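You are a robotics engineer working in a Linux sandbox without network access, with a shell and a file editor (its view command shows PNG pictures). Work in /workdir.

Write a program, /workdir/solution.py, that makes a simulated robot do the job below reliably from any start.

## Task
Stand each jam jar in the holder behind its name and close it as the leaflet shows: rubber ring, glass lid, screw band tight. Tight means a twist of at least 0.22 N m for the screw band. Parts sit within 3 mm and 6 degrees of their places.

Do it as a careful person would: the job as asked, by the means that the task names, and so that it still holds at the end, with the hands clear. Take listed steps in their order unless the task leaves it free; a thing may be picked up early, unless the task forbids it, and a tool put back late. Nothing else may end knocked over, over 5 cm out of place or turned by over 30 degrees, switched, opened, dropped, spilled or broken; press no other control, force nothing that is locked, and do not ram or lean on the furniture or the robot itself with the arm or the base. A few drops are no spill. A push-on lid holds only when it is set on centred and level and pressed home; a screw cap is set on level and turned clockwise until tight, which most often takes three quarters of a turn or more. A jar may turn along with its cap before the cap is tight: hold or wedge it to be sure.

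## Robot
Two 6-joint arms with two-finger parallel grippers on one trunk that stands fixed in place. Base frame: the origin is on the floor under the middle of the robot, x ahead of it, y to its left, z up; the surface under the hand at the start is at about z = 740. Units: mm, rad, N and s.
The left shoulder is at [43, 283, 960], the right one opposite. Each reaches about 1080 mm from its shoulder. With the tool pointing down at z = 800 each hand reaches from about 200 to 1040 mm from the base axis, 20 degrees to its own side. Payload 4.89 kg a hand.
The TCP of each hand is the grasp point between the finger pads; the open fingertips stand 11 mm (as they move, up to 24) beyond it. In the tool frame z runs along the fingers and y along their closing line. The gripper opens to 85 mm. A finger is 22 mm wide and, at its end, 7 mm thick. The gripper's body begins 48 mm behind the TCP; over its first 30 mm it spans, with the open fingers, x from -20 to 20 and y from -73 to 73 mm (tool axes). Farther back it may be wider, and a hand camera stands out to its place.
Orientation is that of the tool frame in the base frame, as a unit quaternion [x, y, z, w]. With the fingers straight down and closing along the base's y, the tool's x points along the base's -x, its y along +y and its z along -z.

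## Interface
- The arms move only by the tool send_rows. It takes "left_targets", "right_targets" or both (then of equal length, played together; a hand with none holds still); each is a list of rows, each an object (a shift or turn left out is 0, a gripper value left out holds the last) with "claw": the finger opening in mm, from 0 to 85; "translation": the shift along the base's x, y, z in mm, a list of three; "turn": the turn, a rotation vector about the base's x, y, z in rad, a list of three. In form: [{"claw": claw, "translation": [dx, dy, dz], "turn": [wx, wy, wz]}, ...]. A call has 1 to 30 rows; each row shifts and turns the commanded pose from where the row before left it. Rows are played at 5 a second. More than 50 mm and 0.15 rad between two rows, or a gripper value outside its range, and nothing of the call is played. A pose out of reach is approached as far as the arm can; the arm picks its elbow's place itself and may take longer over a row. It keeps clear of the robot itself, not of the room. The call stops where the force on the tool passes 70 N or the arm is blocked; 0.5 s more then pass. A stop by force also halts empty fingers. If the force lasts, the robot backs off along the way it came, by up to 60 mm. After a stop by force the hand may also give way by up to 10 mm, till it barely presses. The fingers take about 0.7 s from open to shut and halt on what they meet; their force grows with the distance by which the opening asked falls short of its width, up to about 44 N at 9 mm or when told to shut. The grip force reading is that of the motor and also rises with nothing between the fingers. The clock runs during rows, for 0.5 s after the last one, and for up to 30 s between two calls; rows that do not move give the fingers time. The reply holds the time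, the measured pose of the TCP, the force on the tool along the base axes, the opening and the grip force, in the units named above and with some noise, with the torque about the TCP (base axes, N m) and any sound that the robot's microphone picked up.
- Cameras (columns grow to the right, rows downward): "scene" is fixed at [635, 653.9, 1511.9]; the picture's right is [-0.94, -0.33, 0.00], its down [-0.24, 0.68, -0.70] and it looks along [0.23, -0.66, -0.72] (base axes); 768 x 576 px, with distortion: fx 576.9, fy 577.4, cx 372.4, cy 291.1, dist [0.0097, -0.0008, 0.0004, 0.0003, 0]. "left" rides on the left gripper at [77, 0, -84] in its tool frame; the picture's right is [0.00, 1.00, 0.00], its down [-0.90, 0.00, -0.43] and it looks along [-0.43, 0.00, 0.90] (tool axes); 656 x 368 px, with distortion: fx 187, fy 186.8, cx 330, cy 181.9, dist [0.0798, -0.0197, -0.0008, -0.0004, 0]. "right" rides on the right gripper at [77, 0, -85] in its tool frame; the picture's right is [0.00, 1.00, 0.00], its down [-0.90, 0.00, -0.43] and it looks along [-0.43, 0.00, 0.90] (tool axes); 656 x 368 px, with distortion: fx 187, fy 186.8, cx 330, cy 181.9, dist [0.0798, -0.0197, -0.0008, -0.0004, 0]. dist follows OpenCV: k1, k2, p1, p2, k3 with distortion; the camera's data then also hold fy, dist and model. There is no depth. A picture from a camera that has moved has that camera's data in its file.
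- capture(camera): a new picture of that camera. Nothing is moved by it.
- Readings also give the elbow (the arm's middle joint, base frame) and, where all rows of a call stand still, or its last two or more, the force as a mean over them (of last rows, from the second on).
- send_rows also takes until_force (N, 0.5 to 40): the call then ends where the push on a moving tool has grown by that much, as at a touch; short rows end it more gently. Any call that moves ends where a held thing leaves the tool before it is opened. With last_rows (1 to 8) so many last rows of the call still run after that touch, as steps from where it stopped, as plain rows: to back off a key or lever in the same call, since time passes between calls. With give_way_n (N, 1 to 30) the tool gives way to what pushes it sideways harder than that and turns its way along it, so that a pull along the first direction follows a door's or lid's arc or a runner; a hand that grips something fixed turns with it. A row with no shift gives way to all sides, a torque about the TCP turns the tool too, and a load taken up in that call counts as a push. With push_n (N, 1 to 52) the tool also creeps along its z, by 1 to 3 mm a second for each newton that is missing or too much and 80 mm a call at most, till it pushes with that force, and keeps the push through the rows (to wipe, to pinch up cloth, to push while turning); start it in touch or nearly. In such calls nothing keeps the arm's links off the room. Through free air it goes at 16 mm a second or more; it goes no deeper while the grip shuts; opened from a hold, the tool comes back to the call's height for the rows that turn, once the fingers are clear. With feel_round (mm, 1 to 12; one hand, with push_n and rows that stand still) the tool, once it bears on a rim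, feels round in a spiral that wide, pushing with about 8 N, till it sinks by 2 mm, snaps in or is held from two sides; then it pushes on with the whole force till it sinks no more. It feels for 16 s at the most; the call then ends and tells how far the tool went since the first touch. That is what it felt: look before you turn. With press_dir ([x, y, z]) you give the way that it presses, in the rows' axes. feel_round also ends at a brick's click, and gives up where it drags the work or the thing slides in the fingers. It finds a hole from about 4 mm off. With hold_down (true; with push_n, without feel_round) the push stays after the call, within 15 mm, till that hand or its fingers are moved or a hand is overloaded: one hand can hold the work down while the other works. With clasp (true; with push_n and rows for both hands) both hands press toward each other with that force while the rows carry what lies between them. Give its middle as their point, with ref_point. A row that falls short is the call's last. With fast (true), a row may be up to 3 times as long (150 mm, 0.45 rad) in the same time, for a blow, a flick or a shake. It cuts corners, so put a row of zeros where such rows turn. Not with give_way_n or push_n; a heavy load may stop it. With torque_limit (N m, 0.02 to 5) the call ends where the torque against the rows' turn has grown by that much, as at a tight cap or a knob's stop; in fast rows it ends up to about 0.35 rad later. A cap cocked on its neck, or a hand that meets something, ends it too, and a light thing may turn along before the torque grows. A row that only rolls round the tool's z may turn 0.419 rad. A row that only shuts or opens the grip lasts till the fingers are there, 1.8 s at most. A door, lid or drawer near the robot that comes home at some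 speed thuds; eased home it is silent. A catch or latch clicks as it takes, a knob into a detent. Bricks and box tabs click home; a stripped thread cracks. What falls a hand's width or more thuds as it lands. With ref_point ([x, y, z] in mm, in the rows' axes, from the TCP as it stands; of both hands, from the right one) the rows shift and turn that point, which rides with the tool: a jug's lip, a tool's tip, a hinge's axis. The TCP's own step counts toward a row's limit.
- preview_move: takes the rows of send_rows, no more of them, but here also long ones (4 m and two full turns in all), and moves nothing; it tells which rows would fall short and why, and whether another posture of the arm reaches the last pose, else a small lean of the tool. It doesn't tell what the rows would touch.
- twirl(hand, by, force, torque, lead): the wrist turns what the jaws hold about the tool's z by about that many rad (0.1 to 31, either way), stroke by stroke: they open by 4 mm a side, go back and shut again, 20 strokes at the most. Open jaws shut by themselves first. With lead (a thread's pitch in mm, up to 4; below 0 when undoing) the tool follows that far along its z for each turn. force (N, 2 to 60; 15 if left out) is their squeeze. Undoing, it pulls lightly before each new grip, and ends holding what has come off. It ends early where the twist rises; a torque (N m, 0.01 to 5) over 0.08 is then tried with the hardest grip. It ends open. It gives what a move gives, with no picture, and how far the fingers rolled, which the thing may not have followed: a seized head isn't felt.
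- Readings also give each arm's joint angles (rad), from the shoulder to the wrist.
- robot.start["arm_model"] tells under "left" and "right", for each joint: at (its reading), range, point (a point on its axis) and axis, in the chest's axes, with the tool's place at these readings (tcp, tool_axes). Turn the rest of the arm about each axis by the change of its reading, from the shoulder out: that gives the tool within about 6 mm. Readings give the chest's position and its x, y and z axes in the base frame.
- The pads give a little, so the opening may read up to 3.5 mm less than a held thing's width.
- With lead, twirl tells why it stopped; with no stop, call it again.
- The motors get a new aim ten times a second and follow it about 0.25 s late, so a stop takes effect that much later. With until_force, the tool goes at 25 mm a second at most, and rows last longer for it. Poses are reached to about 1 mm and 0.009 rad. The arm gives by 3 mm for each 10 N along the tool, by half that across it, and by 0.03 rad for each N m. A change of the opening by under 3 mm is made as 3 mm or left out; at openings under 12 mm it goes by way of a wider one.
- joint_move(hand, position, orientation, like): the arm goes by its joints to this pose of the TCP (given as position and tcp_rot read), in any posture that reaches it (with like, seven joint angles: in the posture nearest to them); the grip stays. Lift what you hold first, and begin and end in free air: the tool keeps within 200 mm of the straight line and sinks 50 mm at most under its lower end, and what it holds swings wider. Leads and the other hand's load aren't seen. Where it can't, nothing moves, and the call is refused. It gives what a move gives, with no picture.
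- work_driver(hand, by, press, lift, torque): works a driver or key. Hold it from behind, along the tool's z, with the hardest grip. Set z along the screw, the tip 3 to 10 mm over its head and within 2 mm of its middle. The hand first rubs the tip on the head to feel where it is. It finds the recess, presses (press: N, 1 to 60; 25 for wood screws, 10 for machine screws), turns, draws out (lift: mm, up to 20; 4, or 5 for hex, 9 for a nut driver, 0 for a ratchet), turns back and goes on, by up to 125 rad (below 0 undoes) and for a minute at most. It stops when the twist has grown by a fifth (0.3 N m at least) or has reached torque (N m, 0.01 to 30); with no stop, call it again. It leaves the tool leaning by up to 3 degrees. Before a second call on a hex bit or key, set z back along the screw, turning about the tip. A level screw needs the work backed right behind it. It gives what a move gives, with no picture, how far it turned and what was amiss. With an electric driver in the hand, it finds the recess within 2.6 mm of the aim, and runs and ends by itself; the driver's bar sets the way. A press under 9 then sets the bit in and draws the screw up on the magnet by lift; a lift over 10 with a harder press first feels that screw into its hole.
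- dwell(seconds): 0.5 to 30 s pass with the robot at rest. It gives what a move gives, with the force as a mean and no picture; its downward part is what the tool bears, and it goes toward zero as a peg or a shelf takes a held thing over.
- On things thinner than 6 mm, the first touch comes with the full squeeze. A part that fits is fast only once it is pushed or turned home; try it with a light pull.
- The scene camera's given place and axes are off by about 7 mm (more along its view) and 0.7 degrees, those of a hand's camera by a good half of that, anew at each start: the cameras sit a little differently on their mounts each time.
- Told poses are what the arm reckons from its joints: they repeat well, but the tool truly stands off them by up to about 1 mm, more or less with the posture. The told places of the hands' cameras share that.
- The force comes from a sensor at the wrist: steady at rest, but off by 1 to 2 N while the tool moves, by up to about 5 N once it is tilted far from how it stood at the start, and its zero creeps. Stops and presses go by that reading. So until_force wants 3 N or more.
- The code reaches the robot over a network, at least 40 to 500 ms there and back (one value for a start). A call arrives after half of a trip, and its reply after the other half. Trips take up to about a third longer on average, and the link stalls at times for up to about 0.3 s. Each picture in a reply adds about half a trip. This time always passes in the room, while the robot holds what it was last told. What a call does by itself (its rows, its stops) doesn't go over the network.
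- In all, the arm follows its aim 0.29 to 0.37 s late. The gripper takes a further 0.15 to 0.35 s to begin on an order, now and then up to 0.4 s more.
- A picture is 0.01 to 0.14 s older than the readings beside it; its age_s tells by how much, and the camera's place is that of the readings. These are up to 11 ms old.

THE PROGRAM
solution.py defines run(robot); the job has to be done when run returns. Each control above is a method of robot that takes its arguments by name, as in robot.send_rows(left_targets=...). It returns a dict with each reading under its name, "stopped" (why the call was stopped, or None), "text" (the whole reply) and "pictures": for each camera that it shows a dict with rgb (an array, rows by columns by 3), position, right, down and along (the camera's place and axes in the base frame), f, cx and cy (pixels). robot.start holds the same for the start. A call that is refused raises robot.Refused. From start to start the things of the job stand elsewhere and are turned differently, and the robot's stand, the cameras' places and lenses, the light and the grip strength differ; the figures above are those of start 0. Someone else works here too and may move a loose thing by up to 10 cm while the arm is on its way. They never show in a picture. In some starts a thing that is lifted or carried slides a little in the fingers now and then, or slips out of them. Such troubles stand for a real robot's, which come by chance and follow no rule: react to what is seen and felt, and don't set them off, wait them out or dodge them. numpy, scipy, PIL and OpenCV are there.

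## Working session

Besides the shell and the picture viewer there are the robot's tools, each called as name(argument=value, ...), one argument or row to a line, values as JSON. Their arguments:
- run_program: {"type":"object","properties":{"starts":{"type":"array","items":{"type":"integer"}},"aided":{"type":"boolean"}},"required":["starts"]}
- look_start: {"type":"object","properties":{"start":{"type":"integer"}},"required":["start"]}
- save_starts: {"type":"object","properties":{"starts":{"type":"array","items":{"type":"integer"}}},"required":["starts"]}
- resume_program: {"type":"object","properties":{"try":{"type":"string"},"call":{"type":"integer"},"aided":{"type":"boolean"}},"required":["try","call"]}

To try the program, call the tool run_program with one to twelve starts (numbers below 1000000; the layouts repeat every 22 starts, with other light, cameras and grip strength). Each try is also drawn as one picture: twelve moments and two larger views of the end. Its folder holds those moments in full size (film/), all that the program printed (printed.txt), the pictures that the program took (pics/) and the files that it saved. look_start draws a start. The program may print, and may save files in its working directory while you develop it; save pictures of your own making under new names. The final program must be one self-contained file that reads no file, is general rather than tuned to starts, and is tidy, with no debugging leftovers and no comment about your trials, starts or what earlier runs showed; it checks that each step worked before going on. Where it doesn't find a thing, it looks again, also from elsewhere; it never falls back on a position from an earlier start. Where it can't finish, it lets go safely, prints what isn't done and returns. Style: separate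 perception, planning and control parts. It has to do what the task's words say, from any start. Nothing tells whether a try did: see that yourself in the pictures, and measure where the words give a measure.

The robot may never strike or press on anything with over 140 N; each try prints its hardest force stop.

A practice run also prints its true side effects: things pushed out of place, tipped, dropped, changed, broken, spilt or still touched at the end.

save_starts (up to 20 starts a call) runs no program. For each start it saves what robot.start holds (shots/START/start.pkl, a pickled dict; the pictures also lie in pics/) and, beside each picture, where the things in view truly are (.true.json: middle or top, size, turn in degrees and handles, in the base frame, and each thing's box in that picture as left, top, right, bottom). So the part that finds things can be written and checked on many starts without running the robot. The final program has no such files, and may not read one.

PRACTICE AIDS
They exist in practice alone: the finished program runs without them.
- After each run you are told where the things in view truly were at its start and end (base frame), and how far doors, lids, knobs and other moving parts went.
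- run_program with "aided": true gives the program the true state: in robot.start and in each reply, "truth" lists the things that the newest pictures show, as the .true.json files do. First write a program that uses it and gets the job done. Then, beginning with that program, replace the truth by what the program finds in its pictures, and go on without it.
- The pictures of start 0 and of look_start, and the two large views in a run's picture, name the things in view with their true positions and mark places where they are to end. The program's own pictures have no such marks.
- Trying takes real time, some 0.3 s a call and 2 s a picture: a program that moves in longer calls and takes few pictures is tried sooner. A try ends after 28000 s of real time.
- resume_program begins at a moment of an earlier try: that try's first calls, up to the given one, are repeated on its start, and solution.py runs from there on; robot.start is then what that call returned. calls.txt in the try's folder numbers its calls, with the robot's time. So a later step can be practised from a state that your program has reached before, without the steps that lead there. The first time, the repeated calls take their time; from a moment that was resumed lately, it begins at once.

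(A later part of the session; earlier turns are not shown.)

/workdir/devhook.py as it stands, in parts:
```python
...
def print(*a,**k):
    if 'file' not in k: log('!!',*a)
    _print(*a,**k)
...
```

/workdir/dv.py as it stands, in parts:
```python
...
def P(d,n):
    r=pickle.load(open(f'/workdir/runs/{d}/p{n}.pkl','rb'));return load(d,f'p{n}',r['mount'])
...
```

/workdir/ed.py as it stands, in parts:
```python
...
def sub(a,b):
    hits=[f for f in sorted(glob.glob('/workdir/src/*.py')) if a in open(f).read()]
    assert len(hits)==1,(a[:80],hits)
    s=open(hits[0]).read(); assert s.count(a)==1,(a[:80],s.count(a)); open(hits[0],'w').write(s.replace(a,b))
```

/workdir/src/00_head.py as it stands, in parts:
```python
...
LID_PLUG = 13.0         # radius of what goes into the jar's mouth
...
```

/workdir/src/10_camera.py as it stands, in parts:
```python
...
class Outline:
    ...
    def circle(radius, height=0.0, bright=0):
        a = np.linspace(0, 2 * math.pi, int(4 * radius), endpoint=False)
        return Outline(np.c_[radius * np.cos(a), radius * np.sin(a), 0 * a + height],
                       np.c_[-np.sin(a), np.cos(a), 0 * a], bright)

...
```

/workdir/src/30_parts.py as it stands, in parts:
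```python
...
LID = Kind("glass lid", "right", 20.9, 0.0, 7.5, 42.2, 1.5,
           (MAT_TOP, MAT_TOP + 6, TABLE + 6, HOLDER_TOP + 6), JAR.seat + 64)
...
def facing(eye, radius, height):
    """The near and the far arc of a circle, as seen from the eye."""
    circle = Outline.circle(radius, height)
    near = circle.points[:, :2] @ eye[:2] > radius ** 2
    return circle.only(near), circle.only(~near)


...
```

```bash
cd /workdir; cat src/60_arm.py; cat devhook.py; cat lg.sh; cat rp.py
```

```text
# =================================================================== control

class Setback(Exception):
    """A step did not work out; it may be tried again."""


class Arm:
    """One arm with its gripper and camera, moved by absolute poses."""

    def __init__(self, robot, side):
        self.robot, self.side, self.sign = robot, side, SIDES[side]
        self.mount = self.hold = None
        self.tare = 0.0     # the upward force that the wrist reads in free air
        self.read(robot.start)
        self.resync()

    def read(self, reply):
        self.position = np.array(reply[self.side + "_position"], float)
        self.rotation = Rotation.from_quat(reply[self.side + "_tcp_rot"])
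        self.opening = reply[self.side + "_grip_width"]
        self.squeeze = reply[self.side + "_finger_force"]
        self.support = reply[self.side + "_wrist_force"][2]

    def resync(self):
        self.aim, self.aim_rotation = self.position, self.rotation

    @property
    def yaw(self):
        return yaw_of(self.aim_rotation)

    @property
    def underside(self):
        """Where the held part is."""
        return self.position + turned(self.hold.offset, self.yaw)

    @property
    def overhang(self):
        """How far fingers and held part reach below the TCP."""
        return max(fingertip(self.opening) + 3, -self.hold.offset[2] if self.hold else 0)

    def play(self, rows, **options):
        """Send rows; returns why they were stopped, or None."""
        for first in range(0, len(rows), 30):
            try:
                reply = self.robot.send_rows(**{self.side + "_targets": rows[first:first + 30]}, **options)
            except self.robot.Refused as refusal:
                raise Setback(f"a move was refused ({refusal})") from None
            self.read(reply)
            if reply["stopped"]:
                break
        return reply["stopped"]

    def travel(self, position=None, rotation=None, opening=None, step=45.0, **options):
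        """Go in a straight line, starting and ending softly; returns why it was stopped, or None."""
        position = self.aim if position is None else np.array(position, float)
        rotation = self.aim_rotation if rotation is None else rotation
        rows = straight_rows(position - self.aim, self.aim_rotation, rotation, step)
        if opening is not None:
            rows[0]["claw"] = float(opening)
        stopped = self.play(rows + [{"translation": [0, 0, 0]}], **options)
        miss = (self.rotation * rotation.inv()).as_rotvec()
        if stopped or np.linalg.norm(self.position - position) > 3 or np.linalg.norm(miss) > 0.03:
            self.resync()
        else:
            self.aim = position + 0.3 * (self.position - position)
            self.aim_rotation = Rotation.from_rotvec(0.5 * miss) * rotation
        return stopped

    def move(self, position=None, rotation=None, opening=None, step=45.0):
        """A move through free air, which has to arrive."""
        goal = self.aim if position is None else position
        stopped = self.travel(position, rotation, opening, step)
        if stopped and self.hold and self.still_holds():
            stopped = self.travel(goal, rotation, opening, step)
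        if stopped or np.linalg.norm(self.position - goal) > 6:
            raise Setback(f"the {self.side} hand did not arrive ({stopped or 'it fell short'})")
        self.tare = self.support

    def rise(self):
        """Go straight up until all is clear below."""
        if self.position[2] < CLEAR + self.overhang - 5:
            self.move(np.r_[self.aim[:2], CLEAR + self.overhang], step=25.0)

    def go(self, position, rotation, opening=None):
        """Reach a pose over everything that stands on the table."""
        step = 30.0 if self.hold else 45.0
        self.rise()
        if position[2] < CLEAR + self.overhang - 12:
            self.move(np.r_[position[:2], CLEAR + self.overhang], rotation, opening, step)
            step = 20.0
        self.move(position, rotation, opening, step)

    def park(self):
        place = [560.0, self.sign * 400.0, 950.0]
        if distance(self.position, place) > 20:
            self.go(place, hand_rotation())

    def settle(self, position, rotation, tolerance=0.3, tries=8):
        """Repeat a short move until the hand's reading is sideways within the tolerance."""
        for attempt in range(tries):
            self.move(position + up(0.5 * (attempt % 2)), rotation, step=12.0)
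            askew = (self.rotation * rotation.inv()).magnitude()
            if distance(self.position, position) < tolerance * (1 + attempt / tries) and askew < 0.008:
                return

    def feel(self, position, force=5.0, step=5.0):
        """Move until something is touched; tells whether it was."""
        return bool(self.travel(position, step=step, until_force=force))

    def pushing(self, force):
        return {"push_n": max(force + self.tare, 1.0), "press_dir": [0, 0, -1]}

    def press(self, force, seconds=1.0, **options):
        """Creep straight down, pushing with this force at most."""
        self.play([{"translation": [0, 0, 0]}] * round(5 * seconds), **self.pushing(force), **options)
        self.resync()

    def sink(self, force, floor):
        """Creep down until the hand rests on something, or the TCP has passed the floor's height."""
        for _ in range(10):
            before = self.position[2]
            self.press(force, 1.2)
            if before - self.position[2] < 0.5 or self.position[2] < floor:
                return

    def screw(self, angle, push, twist):
        """Turn what the fingers grip about its axis, pushing down; tells whether the twist stopped it."""
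        count = math.ceil(abs(angle) / 0.135)
        rows = [{"turn": [0, 0, angle / count]}] * count
        axis = turned(self.hold.offset, self.yaw) if self.hold else np.zeros(3)
        stopped = self.play(rows, **self.pushing(push), torque_limit=twist, ref_point=axis.tolist())
        self.resync()
        return "torque" in (stopped or "")

    def grip(self, opening):
        self.play([{"claw": float(min(opening, FULLY_OPEN))}] * 2)

    def pinch_lightly(self, width):
        """Shut the fingers until they just touch, so that rubber keeps its shape."""
        aim = width - 0.4
        for _ in range(20):
            self.grip(aim)
            if 0.35 <= self.squeeze <= 1.15:
                return
            aim += -0.15 if self.squeeze < 0.35 else 0.15
            self.grip(width + 5)
        raise Setback("the fingers found no light grip")

    def release(self, width):
        self.hold = None
        self.grip(width + 11)

    def look(self):
        picture = self.robot.capture(camera=self.side)["pictures"][self.side]
        return View(picture, Tool(self.position, self.rotation, self.opening), self.mount)

    def still_holds(self, view=None):
        """Whether the part is still in the fingers; notes how it sits there now."""
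        if self.opening < self.hold.width - 4:
            return False
        seen = measure_hold(view or self.look(), self.hold)
        self.hold = seen or self.hold
        return seen is not None or self.hold.kind is not RING

    def check_hold(self, view=None):
        if not self.still_holds(view):
            raise Setback(f"a {self.hold.kind.name} slipped out of the fingers")

    def hover(self, underside, yaw):
        """Bring the held part level to this place, from above."""
        position, rotation = underside - turned(self.hold.offset, yaw), hand_rotation(yaw, self.hold.lean)
        self.move(np.r_[position[:2], max(self.aim[2], position[2])], rotation, step=30.0)
        self.settle(position, rotation)



# ---- development logging
import pickle as _pk, contextlib as _cl, traceback as _tb
np.set_printoptions(precision=2,suppress=True,linewidth=220)
_N=[0];_LOG=[None]
def log(*a):
    if _LOG[0] is None: _LOG[0]=open('log.txt','w')
    print(*a,file=_LOG[0],flush=True)
class _Proxy:
    def __init__(s,r): s._r=r;s.start=r.start;s.Refused=r.Refused;s.state=r.start;s.truth=r.start.get('truth')
    def __getattr__(s,name):
        f=getattr(s._r,name)
        def call(**kw):
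            import sys
            rep=f(**kw);_N[0]+=1
            if rep.get('truth'): s.truth=rep['truth']
            fr=sys._getframe(1);st=[]
            while fr and len(st)<5: st.append(fr.f_code.co_name);fr=fr.f_back
            st=[x for x in st if x not in('play','travel','<lambda>','_inner','attempt')][:3]
            if name=='capture':
                r=dict(rep);r['state']={k:v for k,v in s.state.items() if k not in('pictures','truth','text','arm_model')}
                me=sys._getframe(1).f_locals.get('self');r['mount']=getattr(me,'mount',None);r['by']=st
                _pk.dump(r,open(f'p{_N[0]}.pkl','wb'));log(f'#{_N[0]} pic',kw['camera'],'<'.join(st))
            elif 't' in rep:
                s.state=rep;h=kw.get('hand') or ('left' if 'left_targets' in kw else 'right' if 'right_targets' in kw else getattr(sys._getframe(1).f_locals.get('self'),'side','left'))
                e=Rotation.from_quat(rep[h+'_tcp_rot'])*Rotation.from_quat([0,1,0,0]).inv()
                txt=' '.join(x for x in rep['text'].split('\n') if not x.startswith(('stops so far','left_','right_','chest','t:','left joints','right joints')))
                log(f'#{_N[0]} t{rep["t"]}',h[0],'<'.join(st),rep[h+'_position'],np.round(e.as_euler('ZYX',degrees=True),1).tolist(),'F',rep[h+'_wrist_force'],'Mz',rep[h+'_moment'][2],'w',rep[h+'_grip_width'],rep[h+'_finger_force'],txt.replace('the force on the tool changed by as much as was asked; the commanded pose now lies on the row\'s line, as far along as the tool got','TOUCH'))
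            return rep
        return call
_inner=run
def run(robot):
    try: _inner(_Proxy(robot))
    except Exception:
        log(_tb.format_exc());raise
_ROB=[None]
_KEY={'jar':'jam jar','rubber ring':'ring','glass lid':'lid','screw band':'band'}
_MID={'jar':31,'rubber ring':2,'glass lid':1,'screw band':10}
def _true(kind,pos):
    T=[t for t in (_ROB[0].truth or []) if _KEY[kind.name] in t['name']]
    if not T: return ''
    t=min(T,key=lambda t:np.linalg.norm(np.array(t['centre'])-up(_MID[kind.name])-pos))
    return f"| true-est {np.array(t['centre'])-up(_MID[kind.name])-pos} tilt {t['tilt']} yaw {t['yaw']} {t['name'][:5]}"
def _th(h):
    T=[t for t in (_ROB[0].truth or []) if 'holder' in t['name']]
    return f"H({h.x:.1f},{h.y:.1f},{math.degrees(h.yaw):.1f})"+(f" true {T[0]['centre'][:2]} {T[0]['yaw']+90}" if T else '') if h else 'None'
def _spy(name,fmt,callers=None):
    f=globals()[name]
    def g(*a,**k):
        import sys
        r=f(*a,**k)
        if callers is None or sys._getframe(1).f_code.co_name in callers: log('  =',name,fmt(r,*a))
        return r
    globals()[name]=g
_pf=lambda p,*a: f"{p.kind.name} {p.position} sh {p.share:.2f} yaw {math.degrees(p.yaw):.0f} {_true(p.kind,p.position)}" if p else 'None'
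_spy('measure_closely',_pf);_spy('find_top',_pf);_spy('pocket_is_empty',lambda r,*a:str(r));_spy('measure',_pf,('lay_ring',))
_spy('measure_hold',lambda r,v,h:f"{h.kind.name} off {r.offset} d {r.offset-h.offset} lean {math.degrees(r.lean):.1f} dl {math.degrees(r.lean-h.lean):.1f} {_true(h.kind,v.tool.position+turned(r.offset,yaw_of(v.tool.rotation)))}" if r else 'None')
_spy('find_holder',lambda r,*a:_th(r));_spy('refine_holder',lambda r,*a:f"{_th(r[0])} sh {r[1]:.2f}",('look_into','locate'))
_spy('calibrate',lambda r,*a:f"{np.degrees(r[0][:3])} {r[0][3:]} {_th(r[1])} sh {r[2]:.2f}")
_spy('find_parts',lambda r,v,k,*a:k.name+' '+' '.join(f"{p.position.round()}{p.share:.2f}" for p in r))
for _n in('read_jar','read_names','find_mat','plan_draw','plan_return'): _spy(_n,lambda r,*a:str(r))
_print=print
def print(*a,**k):
    if 'file' not in k: log('!!',*a)
    _print(*a,**k)
def run(robot):
    _ROB[0]=_Proxy(robot)
    try: _inner(_ROB[0])
    except Exception:
        log(_tb.format_exc());raise
#!/bin/bash
# lg.sh dir pattern-to-drop
d=${1:-$(ls -d /workdir/runs/* | tail -1)}
grep -v "${2:- pic \| move<}" $d/log.txt | sed "s/np.float64//g; s/'name': //g; s/'size'[^]]*], //g; s/'foot_top_z'[^]]*]//g; s/\(\.[0-9][0-9]\)[0-9]*/\1/g; s/array//g; s/<run//g; s/<<module>//; s/  */ /g" | cut -c1-${W:-330}
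# replay helper: yields (dir, picture number, function, line, previous lines) from logs
from dv import *
import re
def vec(s): return np.array([float(x) for x in s.split()])
KN={k.name:k for k in KINDS}
def events(pat='027_*'):
    for d in sorted(glob.glob('/workdir/runs/'+pat)):
        n=None;by=None
        for l in open(d+'/log.txt'):
            m=re.match(r'#(\d+) pic \w+ (\S+)',l)
            if m: n=int(m[1]);by=m[2]
            m=re.match(r'  = (\w+) (.*)',l)
            if m: yield d.split('/')[-1],n,by,m[1],m[2]
def holds(pat='027_*'):
    last=None
    for d,n,by,f,t in events(pat):
        if f=='measure_closely' and t!='None': k=KN[t.split(' [')[0]];last=None
        if f=='measure_hold':
            m=re.match(r'(.*) off \[(.*?)\] d \[(.*?)\] lean (\S+) dl (\S+)',t)
            if m:
                k=KN[m[1]];h=Hold(k,vec(m[2])-vec(m[3]),math.radians(float(m[4])-float(m[5])),k.width);last=Hold(k,vec(m[2]),math.radians(float(m[4])),k.width)
                yield d,n,h,last
            elif last: yield d,n,last,None
import os
M2=pickle.load(open('/workdir/mounts2.pkl','rb')) if os.path.exists('/workdir/mounts2.pkl') else {}
def Q(d,n):
    v=P(d,n)
    if (d,v.h) in M2: v.seat(M2[d,v.h])
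    return v
KEY={'jar':'jam jar','rubber ring':'ring','glass lid':'lid','screw band':'band'};MID={'jar':31,'rubber ring':2,'glass lid':1,'screw band':10}
def true(v,kind,pos):
    T=[t for t in v.truth if KEY[kind.name] in t['name'] and 'board' not in t['name']]
    if not T: return None,None
    t=min(T,key=lambda t:np.linalg.norm(np.array(t['centre'])-up(MID[kind.name])-pos));return np.array(t['centre'])-up(MID[kind.name]),t
def radial(v,o,c):
    """median radial offset (mm) of the picture's edge from outline o about centre c"""
    t=trace(v,o,2);out=(o.points-c)*[1,1,0];out/=np.linalg.norm(out,axis=1,keepdims=True)
    sc=((v.project(o.points+out)-v.project(o.points))*t[1]).sum(1);w=(t[2]>0.4)&(np.abs(sc)>.3)
    return -np.median(misfit(v,o.points,t)[w]/t[2][w]/sc[w]) if w.sum()>8 else np.nan
```

```bash
cd /workdir; cat src/70_job.py
```

```text
class Bench:
    """The holder: where it is, and how it is brought to the work place and back."""

    def __init__(self, arms):
        self.arms = arms
        self.holder = self.home = self.names = None
        self.mats = []
        self.stacks = [[] for _ in POCKETS]
        self.tight = set()

    @property
    def filled(self):
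        return [index for index, stack in enumerate(self.stacks) if stack]

    @property
    def jars(self):
        return [Part(JAR, self.holder.pocket(index, JAR.seat)) for index in self.filled]

    def is_loose(self, part):
        """Whether a part can lie where it was seen: beside the holder, or on it between the jars."""
        inside = box_distance(turned(part.position - self.holder.point(0, 0), -self.holder.yaw), HOLDER_SIZE)
        if not part.on_holder:
            return inside > 10
        return inside < 0 and all(distance(part.position, jar.position) > 40 for jar in self.jars)

    def confirm(self, index, count):
        """Take note that a pocket was seen to hold so many parts; a missing one is a setback."""
        stack = self.stacks[index]
        if count < len(stack):
            missing = stack[count]
            del stack[count:]
            self.tight.discard(index)
            raise Setback(f"the {missing.name} for {self.names[index]} is no longer in its place")

    def use(self, side):
        """This arm, once the other one is out of its way."""
        for arm in self.arms.values():
            if arm.side != side:
                arm.park()
        return self.arms[side]

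    def locate(self, arm):
        """Look for the holder from above, first where it was last seen."""
        stations = [(800, 40), (700, 0), (700, 150), (800, 170), (660, -120)]
        stations = [(x, y * arm.sign) for x, y in stations]
        if self.holder:
            stations.insert(0, (self.holder.x + 45, self.holder.y))
        rotation = hand_rotation(0, arm.hold.lean if arm.hold else 0)
        for x, y in stations:
            arm.go(reachable(arm.side, [x, y, 935], rotation), rotation, None if arm.hold else FULLY_OPEN)
            view = arm.look()
            holder = find_holder(view, self.filled)
            if holder:
                self.holder = holder if arm.mount is None else refine_holder(view, holder, self.filled)[0]
                self.home = self.home or self.holder
                return view
        raise Setback("the holder was not found")

    def survey_mats(self):
        """Look down into the gap on either side of the holder's place."""
        self.mats = []
        for side in ("left", "right"):
            arm = self.use(side)
            arm.go(reachable(side, [880, self.home.y + arm.sign * 170, 950], hand_rotation()),
                   hand_rotation(), FULLY_OPEN)
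            mat = find_mat(arm.look(), arm.sign)
            if mat is not None:
                self.mats.append(mat)

    def draw(self):
        """Draw the holder to the work place by the wall between its front pockets."""
        self.locate(self.use("left"))
        for _ in range(2):
            if abs(self.holder.x - WORK_X) < 30 and abs(self.holder.y) < 80:
                return
            if not self.mats:
                self.survey_mats()
            arm = self.use("left" if self.holder.y > 30 else "right")
            self.locate(arm)
            wall = self.holder.point(-31, 0, MAT_TOP + 2)
            lean = least_lean(arm.side, [wall + up(25), wall + up(100)], self.holder.yaw)
            if lean is None:
                raise Setback("the holder is out of reach")
            rotation = hand_rotation(self.holder.yaw, lean)
            grasp = wall + up(tip_drop(32, lean)) - turned([20 * math.sin(lean), 0, 0], self.holder.yaw)
            arm.go(grasp + up(35), rotation, 58)
            if arm.feel(grasp, 10) and arm.position[2] > grasp[2] + 5:
                raise Setback("the fingers missed the holder's pockets")
            arm.grip(0)
            if arm.opening > 25:
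                for x, y, _ in plan_draw(self.holder, self.mats):
                    if arm.feel(grasp + [x - self.holder.x, y - self.holder.y, 0], 35, 10):
                        break
                self.holder = Holder(*(arm.position - grasp)[:2] + [self.holder.x, self.holder.y], self.holder.yaw)
            arm.grip(58)
            self.locate(arm)
        raise Setback("the holder did not come to the work place")

    def calibrate(self, side):
        """Find how this hand's camera sits on its mount, and read the holder's names."""
        arm, views = self.use(side), []
        self.locate(arm)
        for degrees, aside, height in ((0, 50, 850), (0, -50, 850), (0, 0, 905), (75, 0, 850), (130, 0, 850),
                                       (-80, 0, 850)):
            rotation = hand_rotation(self.holder.yaw + arm.sign * math.radians(degrees))
            station = self.holder.point(0, 0, height) + turned([50, aside, 0], yaw_of(rotation))
            arm.move(reachable(side, station, rotation), rotation, FULLY_OPEN)
            views.append(arm.look())
        mount, holder, share = calibrate(views, self.holder)
        if share < 0.8:
            raise Setback(f"the {side} camera's pictures of the holder do not agree")
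        arm.mount, self.holder, self.names = mount, holder, read_names(views[2], holder)

    def push(self, arm, face, end):
        """Push the holder with the open fingertips to a pose (x, y, yaw), along its axis turned by face."""
        def hand(pose, gap):
            back = (HOLDER_SIZE[1 if face else 0] + FINGER_WIDTH) / 2 + gap
            middle = np.r_[pose[:2], MAT_TOP + 3 + fingertip(FULLY_OPEN)]
            return middle - turned([back, 0, 0], pose[2] + face), hand_rotation(pose[2] + face)

        start = np.array([self.holder.x, self.holder.y, self.holder.yaw])
        end = start + (end - start) / math.ceil(distance(start, end) / 140)
        position, rotation = hand(start, 10)
        arm.go(np.r_[position[:2], CLEAR + 15], rotation, FULLY_OPEN)
        if arm.feel(position, 8):
            raise Setback("the fingers met something beside the holder")
        arm.move(*hand(start, 3), step=10.0)
        if not arm.travel(*hand(end, 0), step=10.0, until_force=35):
            self.holder = Holder(*end)
        arm.travel(arm.aim - turned([16, 0, 0], arm.yaw), step=10.0)

    def sweep(self, arm):
        """Run the shut fingers through the gaps between the jars, to push off what has fallen there."""
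        self.locate(arm)
        for start, end, turn in (((-103, 0), (105, 0), math.pi / 2), ((10, -98), (10, 100), 0.0)):
            start, end = (self.holder.point(*point, HOLDER_TOP + 2 + fingertip(0)) for point in (start, end))
            arm.go(np.r_[start[:2], CLEAR + 27], hand_rotation(self.holder.yaw + arm.sign * turn), 0)
            if not arm.feel(start):
                arm.feel(end, 6)
            arm.rise()

    def give_back(self):
        """Push the holder back to where it stood."""
        self.survey_mats()
        arm = self.use("left" if self.home.y > 30 else "right")
        for _ in range(6):
            self.locate(arm)
            if (distance(self.holder.point(0, 0), self.home.point(0, 0)) < 32
                    and abs(self.holder.yaw - self.home.yaw) < 0.25):
                return
            self.push(arm, *plan_return(self.holder, self.home, self.mats))
        raise Setback("the holder did not go back to its place")


class Job:
    """The steps of the leaflet."""

    def __init__(self, robot):
        self.arms = {side: Arm(robot, side) for side in SIDES}
        self.bench = Bench(self.arms)
        self.origin = None      # the grasp by which the held part was taken
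        self.tried = []         # the parts that were reached for

    # ---- taking parts

    def search(self, arm, kind):
        """The loose parts of this kind, and all else that may be in the fingers' way."""
        stations = [(x, arm.sign * y) for x, y in ((900, 270), (760, 270), (880, 440), (760, 60), (700, -120))]
        stations.insert(2, self.bench.holder.point(10, 0)[:2] + [CAMERA_OFFSET, 0])
        for x, y in stations:
            arm.go(reachable(arm.side, [x, y, 950], hand_rotation()), hand_rotation(), FULLY_OPEN)
            view = arm.look()
            parts = [part for part in find_parts(view, kind, kind.rests) if self.bench.is_loose(part)]
            if parts:
                return parts, self.bench.jars + (find_parts(view, BAND, BAND.rests[:1]) if kind is LID else [])
        if kind is not JAR:
            self.bench.sweep(arm)
        raise Setback(f"no {kind.name} was found")

    def choose(self, arm, kind):
        """The part of this kind that is easiest to take, measured from close by, and a grasp for it."""
        parts, others = self.search(arm, kind)

        def grasps_for(part):
            return plan_grasps(arm.side, part, [other for other in parts + others
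                                                if distance(other.position, part.position) > 20])

        def misses(part):
            return sum(other.kind is kind and distance(part.position, other.position) < 20
                       for other in self.tried)

        part = max(parts, key=lambda part: max([grasp.merit for grasp in grasps_for(part)], default=-99)
                   + 20 * part.share - 8 * misses(part))
        earlier = misses(part)
        self.tried.append(part)
        station = part.position + [CAMERA_OFFSET * part.on_holder, 0, kind.height + 53]
        if any(distance(station, jar.position) < 130 for jar in self.bench.jars):
            station[2] = max(station[2], CLEAR + arm.overhang)
        arm.go(reachable(arm.side, station, hand_rotation()), hand_rotation())
        part = measure_closely(arm.look(), part)
        grasps = grasps_for(part) if part else []
        if not grasps:
            raise Setback(f"a {kind.name} cannot be taken where it was seen")
        return part, grasps[earlier % len(grasps)]

    def fetch(self, arm, kind):
        """Pick up a part of this kind."""
        part, grasp = self.choose(arm, kind)
        rotation, lightly = hand_rotation(grasp.yaw, grasp.lean), grasp.width == RING.width and kind is RING
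        over = np.r_[grasp.position[:2], part.position[2] + kind.height + 8 + tip_drop(grasp.width)]
        arm.move(np.r_[over[:2], max(arm.aim[2] - 15 * (not part.on_holder), over[2])], rotation, grasp.opening)
        if arm.aim[2] > over[2] + 15 and arm.feel(over, 7):
            raise Setback(f"the fingers met something above a {kind.name}")
        arm.settle(over, rotation, 0.6)
        if arm.feel(grasp.position, 7) and arm.position[2] > grasp.position[2] + 2:
            raise Setback(f"the fingers met something beside a {kind.name}")
        if lightly:
            arm.pinch_lightly(grasp.width)
        else:
            arm.grip(max(grasp.width - 8, 0))
        if abs(arm.opening - grasp.width) > 3.5:
            raise Setback(f"the fingers did not close on a {kind.name}")
        offset = turned(part.position - arm.position, -grasp.yaw)
        offset[1] *= grasp.width < kind.width
        arm.hold, self.origin = Hold(kind, offset, grasp.lean, grasp.width), grasp
        arm.move(arm.aim + up(24), step=4.0 if lightly else 12.0)
        arm.check_hold()
        if lightly and arm.hold.offset[2] < offset[2] - 1.8:
            raise Setback(f"a {kind.name} slid in the fingers")

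    def put_back(self, arm):
        """Set down what is held where it was taken from."""
        held = arm.still_holds()
        if held or arm.hold.kind is RING:
            arm.go(self.origin.position + up(15), hand_rotation(self.origin.yaw, self.origin.lean))
        if held:
            arm.feel(self.origin.position, 4, 2)
        arm.release(arm.hold.width)

    # ---- setting parts in their places

    def look_into(self, arm, index, turn=0.0):
        """A picture from straight above a pocket and the middle of its jar, wherever the holder now is."""
        bench, stack = self.bench, self.bench.stacks[index]
        for _ in range(3):
            rotation = hand_rotation(bench.holder.yaw + turn, arm.hold.lean if arm.hold else 0)
            station = (bench.holder.pocket(index, CLEAR + arm.overhang)
                       + turned([CAMERA_OFFSET, 0, 0], yaw_of(rotation)))
            arm.go(reachable(arm.side, station, rotation), rotation)
            view, middle = arm.look(), bench.holder.pocket(index)[:2]
            if arm.hold:
                arm.check_hold(view)
            if not stack:
                holder, share = refine_holder(view, bench.holder, bench.filled)
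                if share > 0.5 and distance(holder.pocket(index), middle) < 4:
                    bench.holder = holder
                    return view, holder.pocket(index)[:2]
            elif top := find_top(view, middle, stack[-1], bench.names[index]):
                bench.confirm(index, KINDS.index(top.kind) + 1)
                return view, top.position[:2]
            elif pocket_is_empty(view, bench.holder, index):
                bench.confirm(index, 0)
            bench.locate(arm)
        raise Setback("the place for a part was not seen")

    def lower(self, arm, force, slack, search):
        """Lower the held part to its seat, feeling round for the way in if it stops short."""
        kind = arm.hold.kind
        floor = kind.seat - arm.hold.offset[2] - 4
        arm.sink(force, floor)
        if arm.underside[2] > kind.seat + slack:
            arm.press(force + 4, 2, feel_round=search)
            arm.sink(force, floor)
        if abs(arm.underside[2] - kind.seat) > 2.4:
            raise Setback(f"a {kind.name} did not go down to its seat")

    def leave(self, arm, index):
        """Let go of the held part, which now belongs to this pocket."""
        self.bench.stacks[index].append(arm.hold.kind)
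        arm.release(arm.hold.width)

    def stand_jar(self, arm, _):
        """Stand the held jar behind its name, its label to the front."""
        arm.rise()
        view = arm.look()
        arm.check_hold(view)
        flavour, label_ahead = read_jar(view, arm.hold)
        index, turn = self.bench.names.index(flavour), 0 if label_ahead else arm.sign * math.pi / 2
        if self.bench.stacks[index]:
            raise Setback(f"a second jar looks like {flavour}")
        _, middle = self.look_into(arm, index, turn)
        arm.hover(np.r_[middle, HOLDER_TOP + 3], self.bench.holder.yaw + turn)
        self.lower(arm, 5, 2.4, 3)
        self.leave(arm, index)
        self.look_into(arm, index)

    def lay_ring(self, arm, index):
        """Lay the held ring round the jar's mouth."""
        _, middle = self.look_into(arm, index)
        tips = -fingertip(arm.opening) - arm.hold.offset[2]
        arm.hover(np.r_[middle, RING.seat + max(5, 3 - tips)], arm.yaw)
        arm.sink(4, RING.seat - 2 + fingertip(arm.opening))
        if abs(arm.position[2] - fingertip(arm.opening) - RING.seat) > 4:
            raise Setback("the fingers did not meet the jar's rim")
        self.leave(arm, index)
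        for _ in range(3):
            view, middle = self.look_into(arm, index)
            ring = measure(view, RING, measure(view, RING, np.r_[middle, RING.seat], 12).position, 2)
            off = turned(ring.position - [*middle, RING.seat], -self.bench.holder.yaw)
            if np.linalg.norm(off) < 0.7:
                break
            self.centre_ring(arm, middle, off)

    def centre_ring(self, arm, middle, off):
        """Shut the fingers on the jar's neck, which lines up a ring that sticks out by this much."""
        rotation = hand_rotation(self.bench.holder.yaw + wrap(math.atan2(off[1], off[0]) + math.pi / 2, math.pi))
        position = np.r_[middle, RING.seat - 4 + fingertip(RING.width)]
        arm.move(np.r_[middle, arm.aim[2]], rotation, min(RING.width + 12 + 2 * np.linalg.norm(off), 78))
        arm.settle(position + up(14), rotation, 0.6)
        if not arm.feel(position):
            arm.grip(RING.width - 3)
            arm.release(RING.width)

    def lay_lid(self, arm, index):
        """Set the held lid with its plug into the jar's mouth."""
        _, middle = self.look_into(arm, index)
        arm.hover(np.r_[middle, LID.seat + 8], arm.yaw)
        self.lower(arm, 4, 1.0, 2.5)
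        self.leave(arm, index)
        self.look_into(arm, index)

    def start_band(self, arm, index):
        """Set the held band over the lid and turn it onto its thread."""
        _, middle = self.look_into(arm, index)
        arm.hover(np.r_[middle, LID.seat + LID.height + 3], STROKE)
        floor = BAND.seat - arm.hold.offset[2]
        arm.sink(4, floor)
        if arm.underside[2] > BAND.seat + 7:
            arm.press(8, 2, feel_round=2)
            arm.sink(4, floor)
        if not BAND.seat + 2 < arm.underside[2] < BAND.seat + 13:
            raise Setback("a band did not go over its lid")
        if arm.screw(-2 * STROKE, 4, TWIST) or arm.underside[2] > BAND.seat + 6.5:
            arm.screw(STROKE + 0.3 - arm.yaw, 1, 2 * TWIST)
            raise Setback("a band did not take its thread")
        self.leave(arm, index)

    def tighten(self, index):
        """Turn a band stroke by stroke until it resists with the full twist, twice over."""
        arm = self.bench.use(BAND.side)
        _, middle = self.look_into(arm, index)
        position, rotation = np.r_[middle, BAND.seat + 7 + fingertip(BAND.width)], hand_rotation(STROKE)
        arm.move(np.r_[middle, arm.aim[2]], rotation, BAND.width + 11)
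        arm.settle(np.r_[middle, CLEAR + fingertip(arm.opening) - 5], rotation, 0.6)
        if arm.feel(position):
            raise Setback("the fingers met something beside a band")
        for _ in range(5):
            arm.grip(BAND.width - 9)
            tight = arm.screw(-2 * STROKE, 4, TWIST) and arm.screw(-0.3, 4, TWIST)
            arm.release(BAND.width)
            if tight:
                self.bench.tight.add(index)
                return
            arm.settle(position, rotation, 0.6)
        raise Setback("a band did not get tight")

    # ---- the order of work

    def attempt(self, step, *arguments, tries=TRIES):
        """Do a step, trying again after a setback; tells whether it is done."""
        for _ in range(tries):
            try:
                step(*arguments)
                return True
            except Setback as setback:
                print(f"Setback: {setback}.")
                self.free_hands()
        return False

    def free_hands(self):
        """Set down what is held and draw back."""
        for arm in self.arms.values():
            try:
                if arm.hold:
                    self.put_back(arm)
                elif arm.position[2] < CLEAR:
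                    arm.grip(arm.opening + 11 if arm.squeeze > 2 else arm.opening)
                arm.rise()
            except Setback as setback:
                print(f"Setback: {setback}.")

    def add(self, kind, index):
        arm = self.bench.use(kind.side)
        if not arm.hold:
            self.fetch(arm, kind)
        {JAR: self.stand_jar, RING: self.lay_ring, LID: self.lay_lid, BAND: self.start_band}[kind](arm, index)

    def fill(self):
        """Add the parts in the leaflet's order: first all jars, then all rings, lids and bands."""
        setbacks = Counter()
        while True:
            due = [(len(stack), index) for index, stack in enumerate(self.bench.stacks)
                   if index not in self.bench.tight and setbacks[len(stack), index] < TRIES]
            if not due:
                return
            level, index = max(due) if max(due)[0] == len(KINDS) else min(due)
            step = (self.add, KINDS[level], index) if level < len(KINDS) else (self.tighten, index)
            setbacks[level, index] += not self.attempt(*step, tries=1)

    def run(self):
        bench = self.bench
        if self.attempt(bench.draw) and all(self.attempt(bench.calibrate, side) for side in ("right", "left")):
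            self.fill()
        returned = bench.home is None or self.attempt(bench.give_back)
        for arm in self.arms.values():
            self.attempt(arm.park)
        undone = [f"{name}: no {kind.name}" for name, stack in zip(bench.names or FLAVOURS, bench.stacks)
                  for kind in KINDS if kind not in stack]
        undone += [f"{bench.names[index]}: band not tight" for index, stack in enumerate(bench.stacks)
                   if BAND in stack and index not in bench.tight]
        undone += [] if returned else ["the holder is not back in its place"]
        print("Not done: " + "; ".join(undone) if undone else "All four jars stand closed behind their names.")


def run(robot):
    Job(robot).run()
```

```bash
cd /workdir; cat t28.py; cat dv.py; cat m.py; cat exp7.py; cat ed.py; nproc
```

```text
from rp import *
from collections import defaultdict
R=defaultdict(list);cnt=Counter()
for d,n,h,old in holds('02[57]_*'):
    k=h.kind
    if len(sys.argv)>1 and sys.argv[1] not in k.name: continue
    if d=='027_start20' or (d=='027_start14' and k.side=='right'): continue
    cnt[d,k.name]+=1
    if cnt[d,k.name]>10: continue
    v=Q(d,n);yaw=yaw_of(v.tool.rotation);tp,T=true(v,k,v.tool.position+turned(h.offset,yaw))
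    if tp is None: continue
    toff=turned(tp-v.tool.position,-yaw);held=np.linalg.norm(toff-h.offset)<12
    if not held and np.linalg.norm(toff)>100 and k is BAND: continue
    r=measure_hold(v,h)
    if r is None or not held:
        if held or r: print('wrong',d,n,k.name,'held',held,r and r.offset,toff,h.offset)
        continue
    e=turned(r.offset,0)-toff;dl=math.degrees(r.lean-h.lean)
    if np.abs(e).max()>1.8 or abs(dl)>2: print('odd',d,n,k.name,e,f'dl {dl:.1f} lean {math.degrees(h.lean):.1f} tilt',T['tilt'],h.offset)
    for i in range(3): R[k.name,'xyz'[i]].append(e[i])
    pos=v.tool.position+turned(r.offset,yaw);eye=v.origin-pos
    o=part_outline(k,eye,True).at(pos);R[k.name,'share'].append(fit(v,o.at,np.zeros(3),(1.5,))[1])
    if k is not JAR:
        R[k.name,'far'].append(radial(v,facing(eye,k.radius,k.height)[1].at(pos),pos));R[k.name,'near'].append(radial(v,facing(eye,k.width/2,0)[0].at(pos),pos))
        if k.hole: R[k.name,'hnear'].append(radial(v,facing(eye,k.hole,k.height)[0].at(pos),pos));R[k.name,'hfloor'].append(radial(v,floor_arc(eye,k.hole,0 if k is RING else k.height-8,k.height).at(pos),pos))
for k,x in sorted(R.items()): print(k,len(x),np.nanpercentile(x,[0,10,50,90,100]))
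import pickle,glob,sys,time
for f in sorted(glob.glob('/workdir/src/*.py')): exec(compile(open(f).read(),f,'exec'))
np.set_printoptions(precision=2,suppress=True,linewidth=200)
SETS=('006_start13','007_start2','007_start5','007_start8','007_start17')
def load(d,n,mount=None):
    r=pickle.load(open(f'/workdir/runs/{d}/{n}.pkl','rb'));h=list(r['pictures'])[0];s=r['state']
    v=View(r['pictures'][h],Tool(s[h+'_position'],Rotation.from_quat(s[h+'_tcp_rot']),s[h+'_grip_width']) if h!='scene' else None,mount);v.truth=r.get('truth');v.r=r;v.h=h
    return v
def tr(v,n): return [t for t in v.truth if n in t['name']]
def draw(v,outl,k=3,box=None):
    im=cv2.resize(v.rgb.astype('u1'),None,fx=k,fy=k,interpolation=cv2.INTER_CUBIC)
    uv=(v.project(outl.points)+.5)*k-.5
    for p,s in zip(uv,v.sees(outl.points)): cv2.circle(im,(int(round(p[0])),int(round(p[1]))),1 if k>3 else 0,(0,0,255) if s else (255,0,255),-1)
    if box: c=np.clip(uv.mean(0).astype(int),box//2,np.array(im.shape[1::-1])-box//2);im=im[c[1]-box//2:c[1]+box//2,c[0]-box//2:c[0]+box//2]
    return im[::-1,::-1]
def sheet(ims,n,name='v/a.png'):
    ims=list(ims)
    while len(ims)%n: ims.append(0*ims[0])
    cv2.imwrite('/workdir/'+name,np.vstack([np.hstack(ims[i:i+n]) for i in range(0,len(ims),n)])[...,::-1].astype('u1'))
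def P(d,n):
    r=pickle.load(open(f'/workdir/runs/{d}/p{n}.pkl','rb'));return load(d,f'p{n}',r['mount'])
def crop(v,p,half=45,size=380):
    u=np.clip(v.project(np.array(p,float)).astype(int),half,np.array(v.rgb.shape[1::-1])-half)
    return cv2.resize(v.rgb[u[1]-half:u[1]+half,u[0]-half:u[0]+half][::-1,::-1],(size,size),interpolation=cv2.INTER_CUBIC).clip(0,255)
ML=np.array([-0.005545140055272602, -0.0007630630650495351, -0.004177226270320764, 1.0550059594109118, -32.969824434808366, -114.56227305743519]);MR=np.array([-0.0010548995222084364, 0.0032801635468411388, -0.0012244440987146572, 2.959038359881153, -28.611950437599013, -113.4829511038204])
def run(robot):
    J=Job(robot);b=J.bench;L=J.arms['left'];L.mount=ML;J.arms['right'].mount=MR
    b.holder=Holder(699.4,-4.6,0.);b.names=['gooseberry','plum','apricot','strawberry'];b.stacks=[[JAR] for _ in range(4)]
    J.attempt(J.add,RING,0);J.attempt(J.add,RING,1)
    for p in ([669.,0.,812],[712.,-40.,812]):
        J.attempt(J.fetch,L,RING);L.go(np.array(p)+up(28),hand_rotation());L.release(42);L.go(np.array([800,0,900.]),hand_rotation());L.look()
        log('= rings',[(t['centre'],t['tilt']) for t in robot.truth if 'ring' in t['name']])
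    b.sweep(L);L.go(np.array([760,30,950.]),hand_rotation(),85);L.look()
    log('= rings',[(t['centre'],t['tilt']) for t in robot.truth if 'ring' in t['name']])
    J.attempt(J.add,RING,2,tries=3);J.attempt(J.add,RING,3,tries=3)
import glob
def sub(a,b):
    hits=[f for f in sorted(glob.glob('/workdir/src/*.py')) if a in open(f).read()]
    assert len(hits)==1,(a[:80],hits)
    s=open(hits[0]).read(); assert s.count(a)==1,(a[:80],s.count(a)); open(hits[0],'w').write(s.replace(a,b))
2
```

```bash
cd /workdir; python3 - <<'E'
from ed import sub
sub("LID_PLUG = 13.0 ","LID_PLUG = 12.7 ")
sub("Outline.circle(kind.radius) + facing(eye, LID_PLUG, 0)[1]","Outline.circle(kind.width / 2) + facing(eye, LID_PLUG, 0)[1]")
sub("    if share < (0.8 if hold.kind is LID else 0.6):","    if share < 0.6:")
E
time python3 t28.py lid 2>&1 | tail -30
```

```text
odd 027_start15 648 glass lid [-3.27 -0.18 -0.55] dl -7.2 lean 7.5 tilt 8 [  6.11   0.35 -25.03]
wrong 027_start3 470 glass lid held True None [ -0.26  -0.68 -23.8 ] [ -0.7   -0.01 -23.32]
wrong 027_start3 501 glass lid held True None [ -0.43  -0.26 -23.1 ] [ -0.94   0.1  -22.61]
wrong 027_start3 536 glass lid held True None [ -0.28  -0.98 -23.3 ] [ -0.93   0.29 -22.35]
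wrong 027_start3 565 glass lid held True None [ -0.33  -0.37 -23.3 ] [ -0.42   0.05 -22.88]
('glass lid', 'far') 71 [-1.47 -0.06  0.01  0.06  0.12]
('glass lid', 'near') 71 [-1.23 -0.03  0.02  0.1   0.23]
('glass lid', 'share') 71 [0.23 0.74 0.85 0.9  0.94]
('glass lid', 'x') 71 [-3.27 -0.9  -0.23  0.49  1.18]
('glass lid', 'y') 71 [-0.86 -0.18  0.56  1.13  1.51]
('glass lid', 'z') 71 [-1.   -0.55  0.02  0.66  1.63]
real	0m8.419s
user	0m7.757s
sys	0m0.661s
```

```bash
cd /workdir; grep -n "^#1\(0[5-9]\|1[0-9]\) " runs/027_start9/log.txt | cut -c1-420; grep -n "plan_return\|find_mat\|find_holder" runs/027_start9/log.txt | tail -8 | cut -c1-250; sed -n 112,119p runs/027_start9/calls.txt | cut -c1-300
```

```text
129:#105 t203.1 r move<go<park [560.0, -401.0, 950.1] [0.3, -0.2, 0.1] F [0.0, 0.5, 0.0] Mz 0.0 w 85.1 0.1 
130:#106 t206.2 l move<go<survey_mats [880.2, 184.6, 950.0] [-0.1, 0.0, 0.0] F [-0.1, 0.0, -0.3] Mz 0.01 w 85.1 0.1 
131:#107 pic left look<survey_mats<give_back
133:#108 t209.9 l move<go<park [559.5, 399.8, 950.2] [0.0, -0.1, 0.0] F [0.4, -0.2, -0.2] Mz 0.0 w 85.1 0.0 
134:#109 t212.9 r move<go<survey_mats [880.7, -155.7, 949.9] [-0.2, 0.2, -0.3] F [-0.6, -0.4, -0.2] Mz -0.01 w 85.1 0.1 
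135:#110 pic right look<survey_mats<give_back
137:#111 t215.8 r move<go<locate [749.9, -9.0, 934.8] [-0.2, 0.0, 0.1] F [0.0, 0.3, -0.1] Mz 0.0 w 85.1 0.1 
138:#112 pic right look<locate<give_back
141:#113 t219.1 r move<go<push [594.3, 4.7, 852.6] [-6.7, -0.2, 0.2] F [0.1, 0.4, 0.1] Mz -0.01 w 85.1 0.1 
142:#114 t224.0 r feel<push<give_back [594.5, 4.8, 765.4] [-6.7, -0.2, 0.2] F [-0.1, 0.0, 0.1] Mz 0.01 w 85.1 0.0 
143:#115 t225.2 r move<push<give_back [598.4, 4.6, 765.2] [-6.7, 0.1, -0.2] F [-8.6, 0.5, 0.8] Mz -0.05 w 85.1 0.1 
144:#116 t228.9 r push<give_back [591.4, 25.5, 752.1] [-5.6, 13.0, -0.8] F [-4.1, 2.0, 7.6] Mz -0.08 w 86.4 2.0 stopped in row 8 (right hand): the force on the tool passed its limit at 134 N (the readings are from after the stop); the commanded pose is now the measured one
145:#117 t231.4 r push<give_back [577.5, 27.4, 754.7] [-5.8, 13.0, -0.2] F [1.7, 0.1, 9.6] Mz -0.02 w 80.0 4.8 heard: crash, thud, thud
146:#118 t233.5 r move<rise<go [576.0, 26.8, 848.7] [-5.9, 13.2, -0.8] F [-0.2, -0.1, 0.2] Mz -0.01 w 84.5 0.0 
147:#119 t235.8 r move<go<locate [749.6, -8.5, 934.8] [0.3, 0.2, -0.2] F [-0.5, 0.2, -0.4] Mz -0.03 w 84.5 0.1 
277:  = find_mat [898.86 282.64  -0.  ]
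281:  = find_mat None
284:  = find_holder None
287:  = find_holder None
290:  = find_holder None
293:  = find_holder None
296:  = find_holder None
299:  = find_holder None
112 216.1 s capture
113 219.1 s send_rows
114 224.0 s send_rows
115 225.2 s send_rows
116 228.9 s send_rows
117 231.4 s send_rows
118 233.5 s send_rows
119 235.8 s send_rows
```

```bash
cd /workdir; sed -n 128,143p runs/027_start9/log.txt | cut -c1-260 | grep "  = "; grep -n "find_mat\|plan_draw" runs/027_start9/log.txt | head -4 | cut -c1-200; python3 - <<'E'
from rp import *
for n in (107,110,112):
    v=P('027_start9',n)
    for t in v.truth:
        if 'holder' in t['name'] or 'mat' in t['name'] or 'board' in t['name']: print(n,t)
E
ls runs/027_start9 | grep -v pkl; ls runs/027_start9/film
```

```text
  = find_mat [900.37 281.23   0.01]
  = find_mat [ 873.39 -280.46    0.01]
  = find_holder H(704.5,-8.0,-6.8) true [699.0, -4.0] -7.0
  = plan_return (0.0, array([910.53,  14.74,  -0.11]))
7:  = find_mat [900.51 281.04   0.01]
11:  = find_mat [ 873.27 -280.58    0.01]
19:  = plan_draw (array([919.64,  12.26,  -0.12]), array([685.  ,   0.  ,  -0.12]))
132:  = find_mat [900.37 281.23   0.01]
107 {'name': 'marble jar holder', 'centre': [699.0, -4.0, 755.0], 'size': [170.0, 180.0, 30.0], 'yaw': -97.0, 'tilt': 0, 'foot_top_z': [740.0, 770.0]}
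110 {'name': 'marble jar holder', 'centre': [699.0, -4.0, 755.0], 'size': [170.0, 180.0, 30.0], 'yaw': -97.0, 'tilt': 0, 'foot_top_z': [740.0, 770.0]}
112 {'name': 'marble jar holder', 'centre': [699.0, -4.0, 755.0], 'size': [170.0, 180.0, 30.0], 'yaw': -97.0, 'tilt': 0, 'foot_top_z': [740.0, 770.0]}
calls.txt
film
film.png
log.txt
pics
printed.txt
solution.py
00_0s.png
01_18s.png
02_51s.png
03_77s.png
04_103s.png
05_137s.png
06_166s.png
07_210s.png
08_248s.png
09_294s.png
10_366s.png
11_428s.png
```

```bash
cd /workdir; python3 - <<'E'
import cv2,numpy as np
a=[cv2.imread(f'runs/027_start9/film/{n}.png') for n in ('07_210s','08_248s')]
print(a[0].shape)
cv2.imwrite('v/a.png',np.hstack(a))
E
grep -h "push<give_back" runs/02[57]_*/log.txt | grep -v "feel<\|move<" | cut -c1-170 | awk 'NR%2==1' | head -40
```

```text
(400, 640, 3)
#629 t1270.6 r push<give_back [679.0, -9.3, 765.6] [4.1, 0.2, -0.2] F [-21.1, -1.8, 4.3] Mz 0.06 w 85.1 0.7 
#571 t1132.1 r push<give_back [699.5, -21.5, 766.1] [16.7, 0.5, 0.1] F [-18.3, -1.5, 4.7] Mz 0.4 w 85.2 0.3 
#615 t1110.8 l push<give_back [705.9, 27.5, 765.5] [6.5, 0.3, -0.1] F [-19.9, -1.2, 4.6] Mz 0.05 w 85.3 0.6 
#564 t1257.1 r push<give_back [702.0, -10.5, 766.0] [-0.1, 0.2, 0.1] F [-17.6, 1.6, 3.4] Mz 0.18 w 85.2 1.2 
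#572 t1280.9 r push<give_back [812.1, -21.8, 766.4] [-0.2, 0.5, -0.2] F [-19.7, 1.1, 2.8] Mz 0.22 w 85.2 1.6 
#774 t1209.2 r push<give_back [695.6, -5.3, 765.9] [2.9, 0.3, 0.0] F [-14.6, 1.5, 2.5] Mz 0.15 w 85.2 0.3 
#782 t1228.5 r push<give_back [798.2, -7.6, 765.9] [2.7, 0.2, 0.0] F [-16.4, 1.1, 1.2] Mz 0.15 w 85.2 0.4 
#672 t1147.5 r push<give_back [692.8, -22.6, 765.6] [12.5, 0.4, -0.1] F [-19.3, -0.1, 4.0] Mz 0.36 w 85.0 0.1 
#680 t1168.1 r push<give_back [791.9, -22.1, 765.9] [12.9, 0.3, 0.3] F [-20.1, -0.3, 2.7] Mz 0.5 w 85.0 0.1 
#896 t1834.0 r push<give_back [705.6, 2.5, 765.8] [-2.8, 0.6, -0.2] F [-19.2, -0.9, 2.3] Mz -0.12 w 85.1 0.4 
#904 t1856.3 r push<give_back [827.5, 11.1, 766.3] [-3.2, 0.1, -0.3] F [-14.3, -0.8, 2.6] Mz -0.16 w 85.1 0.5 
#834 t1404.4 r push<give_back [677.7, 2.9, 766.2] [-1.9, 0.3, -0.1] F [-18.1, -0.8, 2.8] Mz -0.05 w 85.1 0.5 
#842 t1423.9 r push<give_back [766.0, 2.6, 765.8] [-1.9, 0.1, -0.2] F [-15.1, 0.2, 2.9] Mz -0.07 w 85.1 0.5 
#116 t218.4 r push<give_back [623.7, -20.7, 764.7] [4.7, 0.4, -0.3] F [0.2, -0.7, 0.0] Mz 0.0 w 85.1 0.0 stopped in row 5 (right hand): TOUCH
#124 t235.8 r push<give_back [655.6, -19.9, 765.4] [5.4, 0.3, 0.0] F [0.5, -0.8, 0.1] Mz -0.01 w 85.1 0.1 stopped in row 5 (right hand): TOUCH
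#132 t255.2 r push<give_back [746.3, -20.8, 765.5] [5.7, 0.2, -0.1] F [-13.2, -1.0, 1.9] Mz 0.39 w 85.1 1.1 
#140 t273.3 r push<give_back [790.4, -18.7, 765.4] [5.5, -0.0, 0.2] F [-0.3, -0.9, 0.5] Mz 0.0 w 85.1 0.0 stopped in row 7 (right hand): TOUCH
#148 t290.5 r push<give_back [831.1, -11.0, 765.2] [5.2, 0.2, 0.2] F [-12.5, -0.9, 1.2] Mz 0.36 w 85.1 0.9 
#653 t1384.3 l push<give_back [647.6, 66.6, 765.4] [-2.5, 0.4, 0.3] F [0.1, 0.6, -0.2] Mz 0.02 w 85.2 0.1 stopped in row 9 (left hand): TOUCH
#661 t1403.5 l push<give_back [677.4, 64.4, 764.6] [-2.5, 0.2, -0.1] F [-0.1, 1.2, -0.1] Mz 0.01 w 85.2 0.1 stopped in row 6 (left hand): TOUCH
#669 t1422.5 l push<give_back [690.8, 63.0, 765.6] [-2.6, 0.3, -0.0] F [-0.9, 1.4, -1.0] Mz 0.01 w 85.2 0.1 stopped in row 4 (left hand): TOUCH
#677 t1443.7 l push<give_back [765.7, 73.1, 765.2] [-2.9, 0.2, 0.1] F [-14.4, -0.6, 2.1] Mz -0.09 w 85.2 0.6 
#794 t1550.5 r push<give_back [685.6, -27.2, 766.1] [5.8, 0.2, 0.0] F [-18.8, -1.7, 5.8] Mz 0.15 w 85.1 0.4 
#802 t1570.2 r push<give_back [778.3, -28.3, 765.8] [6.3, 0.1, 0.1] F [-15.2, 0.5, 4.3] Mz 0.21 w 85.1 0.5 
#699 t1172.9 r push<give_back [694.7, -19.1, 766.2] [11.8, 0.4, -0.1] F [-15.8, -0.5, 2.3] Mz 0.4 w 85.1 1.1 
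#707 t1192.6 r push<give_back [794.5, -16.2, 766.1] [12.5, 0.1, 0.4] F [-20.2, -1.2, 5.2] Mz 0.52 w 85.1 0.7 
#116 t239.7 r push<give_back [606.4, 1.2, 765.4] [-10.0, 0.3, -0.1] F [0.6, 0.0, 0.0] Mz -0.02 w 85.3 0.0 stopped in row 4 (right hand): TOUCH
#124 t258.1 r push<give_back [624.1, 2.3, 765.3] [-10.0, -0.2, -0.2] F [0.9, 0.1, 0.0] Mz -0.01 w 85.3 0.0 stopped in row 5 (right hand): TOUCH
#132 t277.1 r push<give_back [659.0, 1.3, 765.4] [-10.0, 0.4, 0.1] F [0.4, 0.3, 0.1] Mz -0.01 w 85.3 0.1 stopped in row 6 (right hand): TOUCH
#140 t297.6 r push<give_back [731.5, 1.5, 766.3] [-9.8, 0.2, -0.2] F [-11.3, 2.2, 2.5] Mz -0.27 w 85.3 0.6 
#148 t316.8 r push<give_back [756.9, -6.3, 765.8] [-9.9, 0.1, -0.1] F [0.9, 0.3, -0.1] Mz -0.01 w 85.3 0.0 stopped in row 6 (right hand): TOUCH
#647 t1345.9 r push<give_back [681.0, 0.1, 766.2] [-5.8, 0.3, 0.1] F [-21.1, 1.8, 6.5] Mz 0.02 w 85.8 0.3 
#655 t1368.1 r push<give_back [771.5, -6.8, 766.4] [-5.8, 0.2, -0.2] F [-16.0, 2.4, 4.7] Mz -0.04 w 85.0 0.4 
#116 t228.9 r push<give_back [591.4, 25.5, 752.1] [-5.6, 13.0, -0.8] F [-4.1, 2.0, 7.6] Mz -0.08 w 86.4 2.0 stopped in row 8 (right hand): the force on the tool passed it
```

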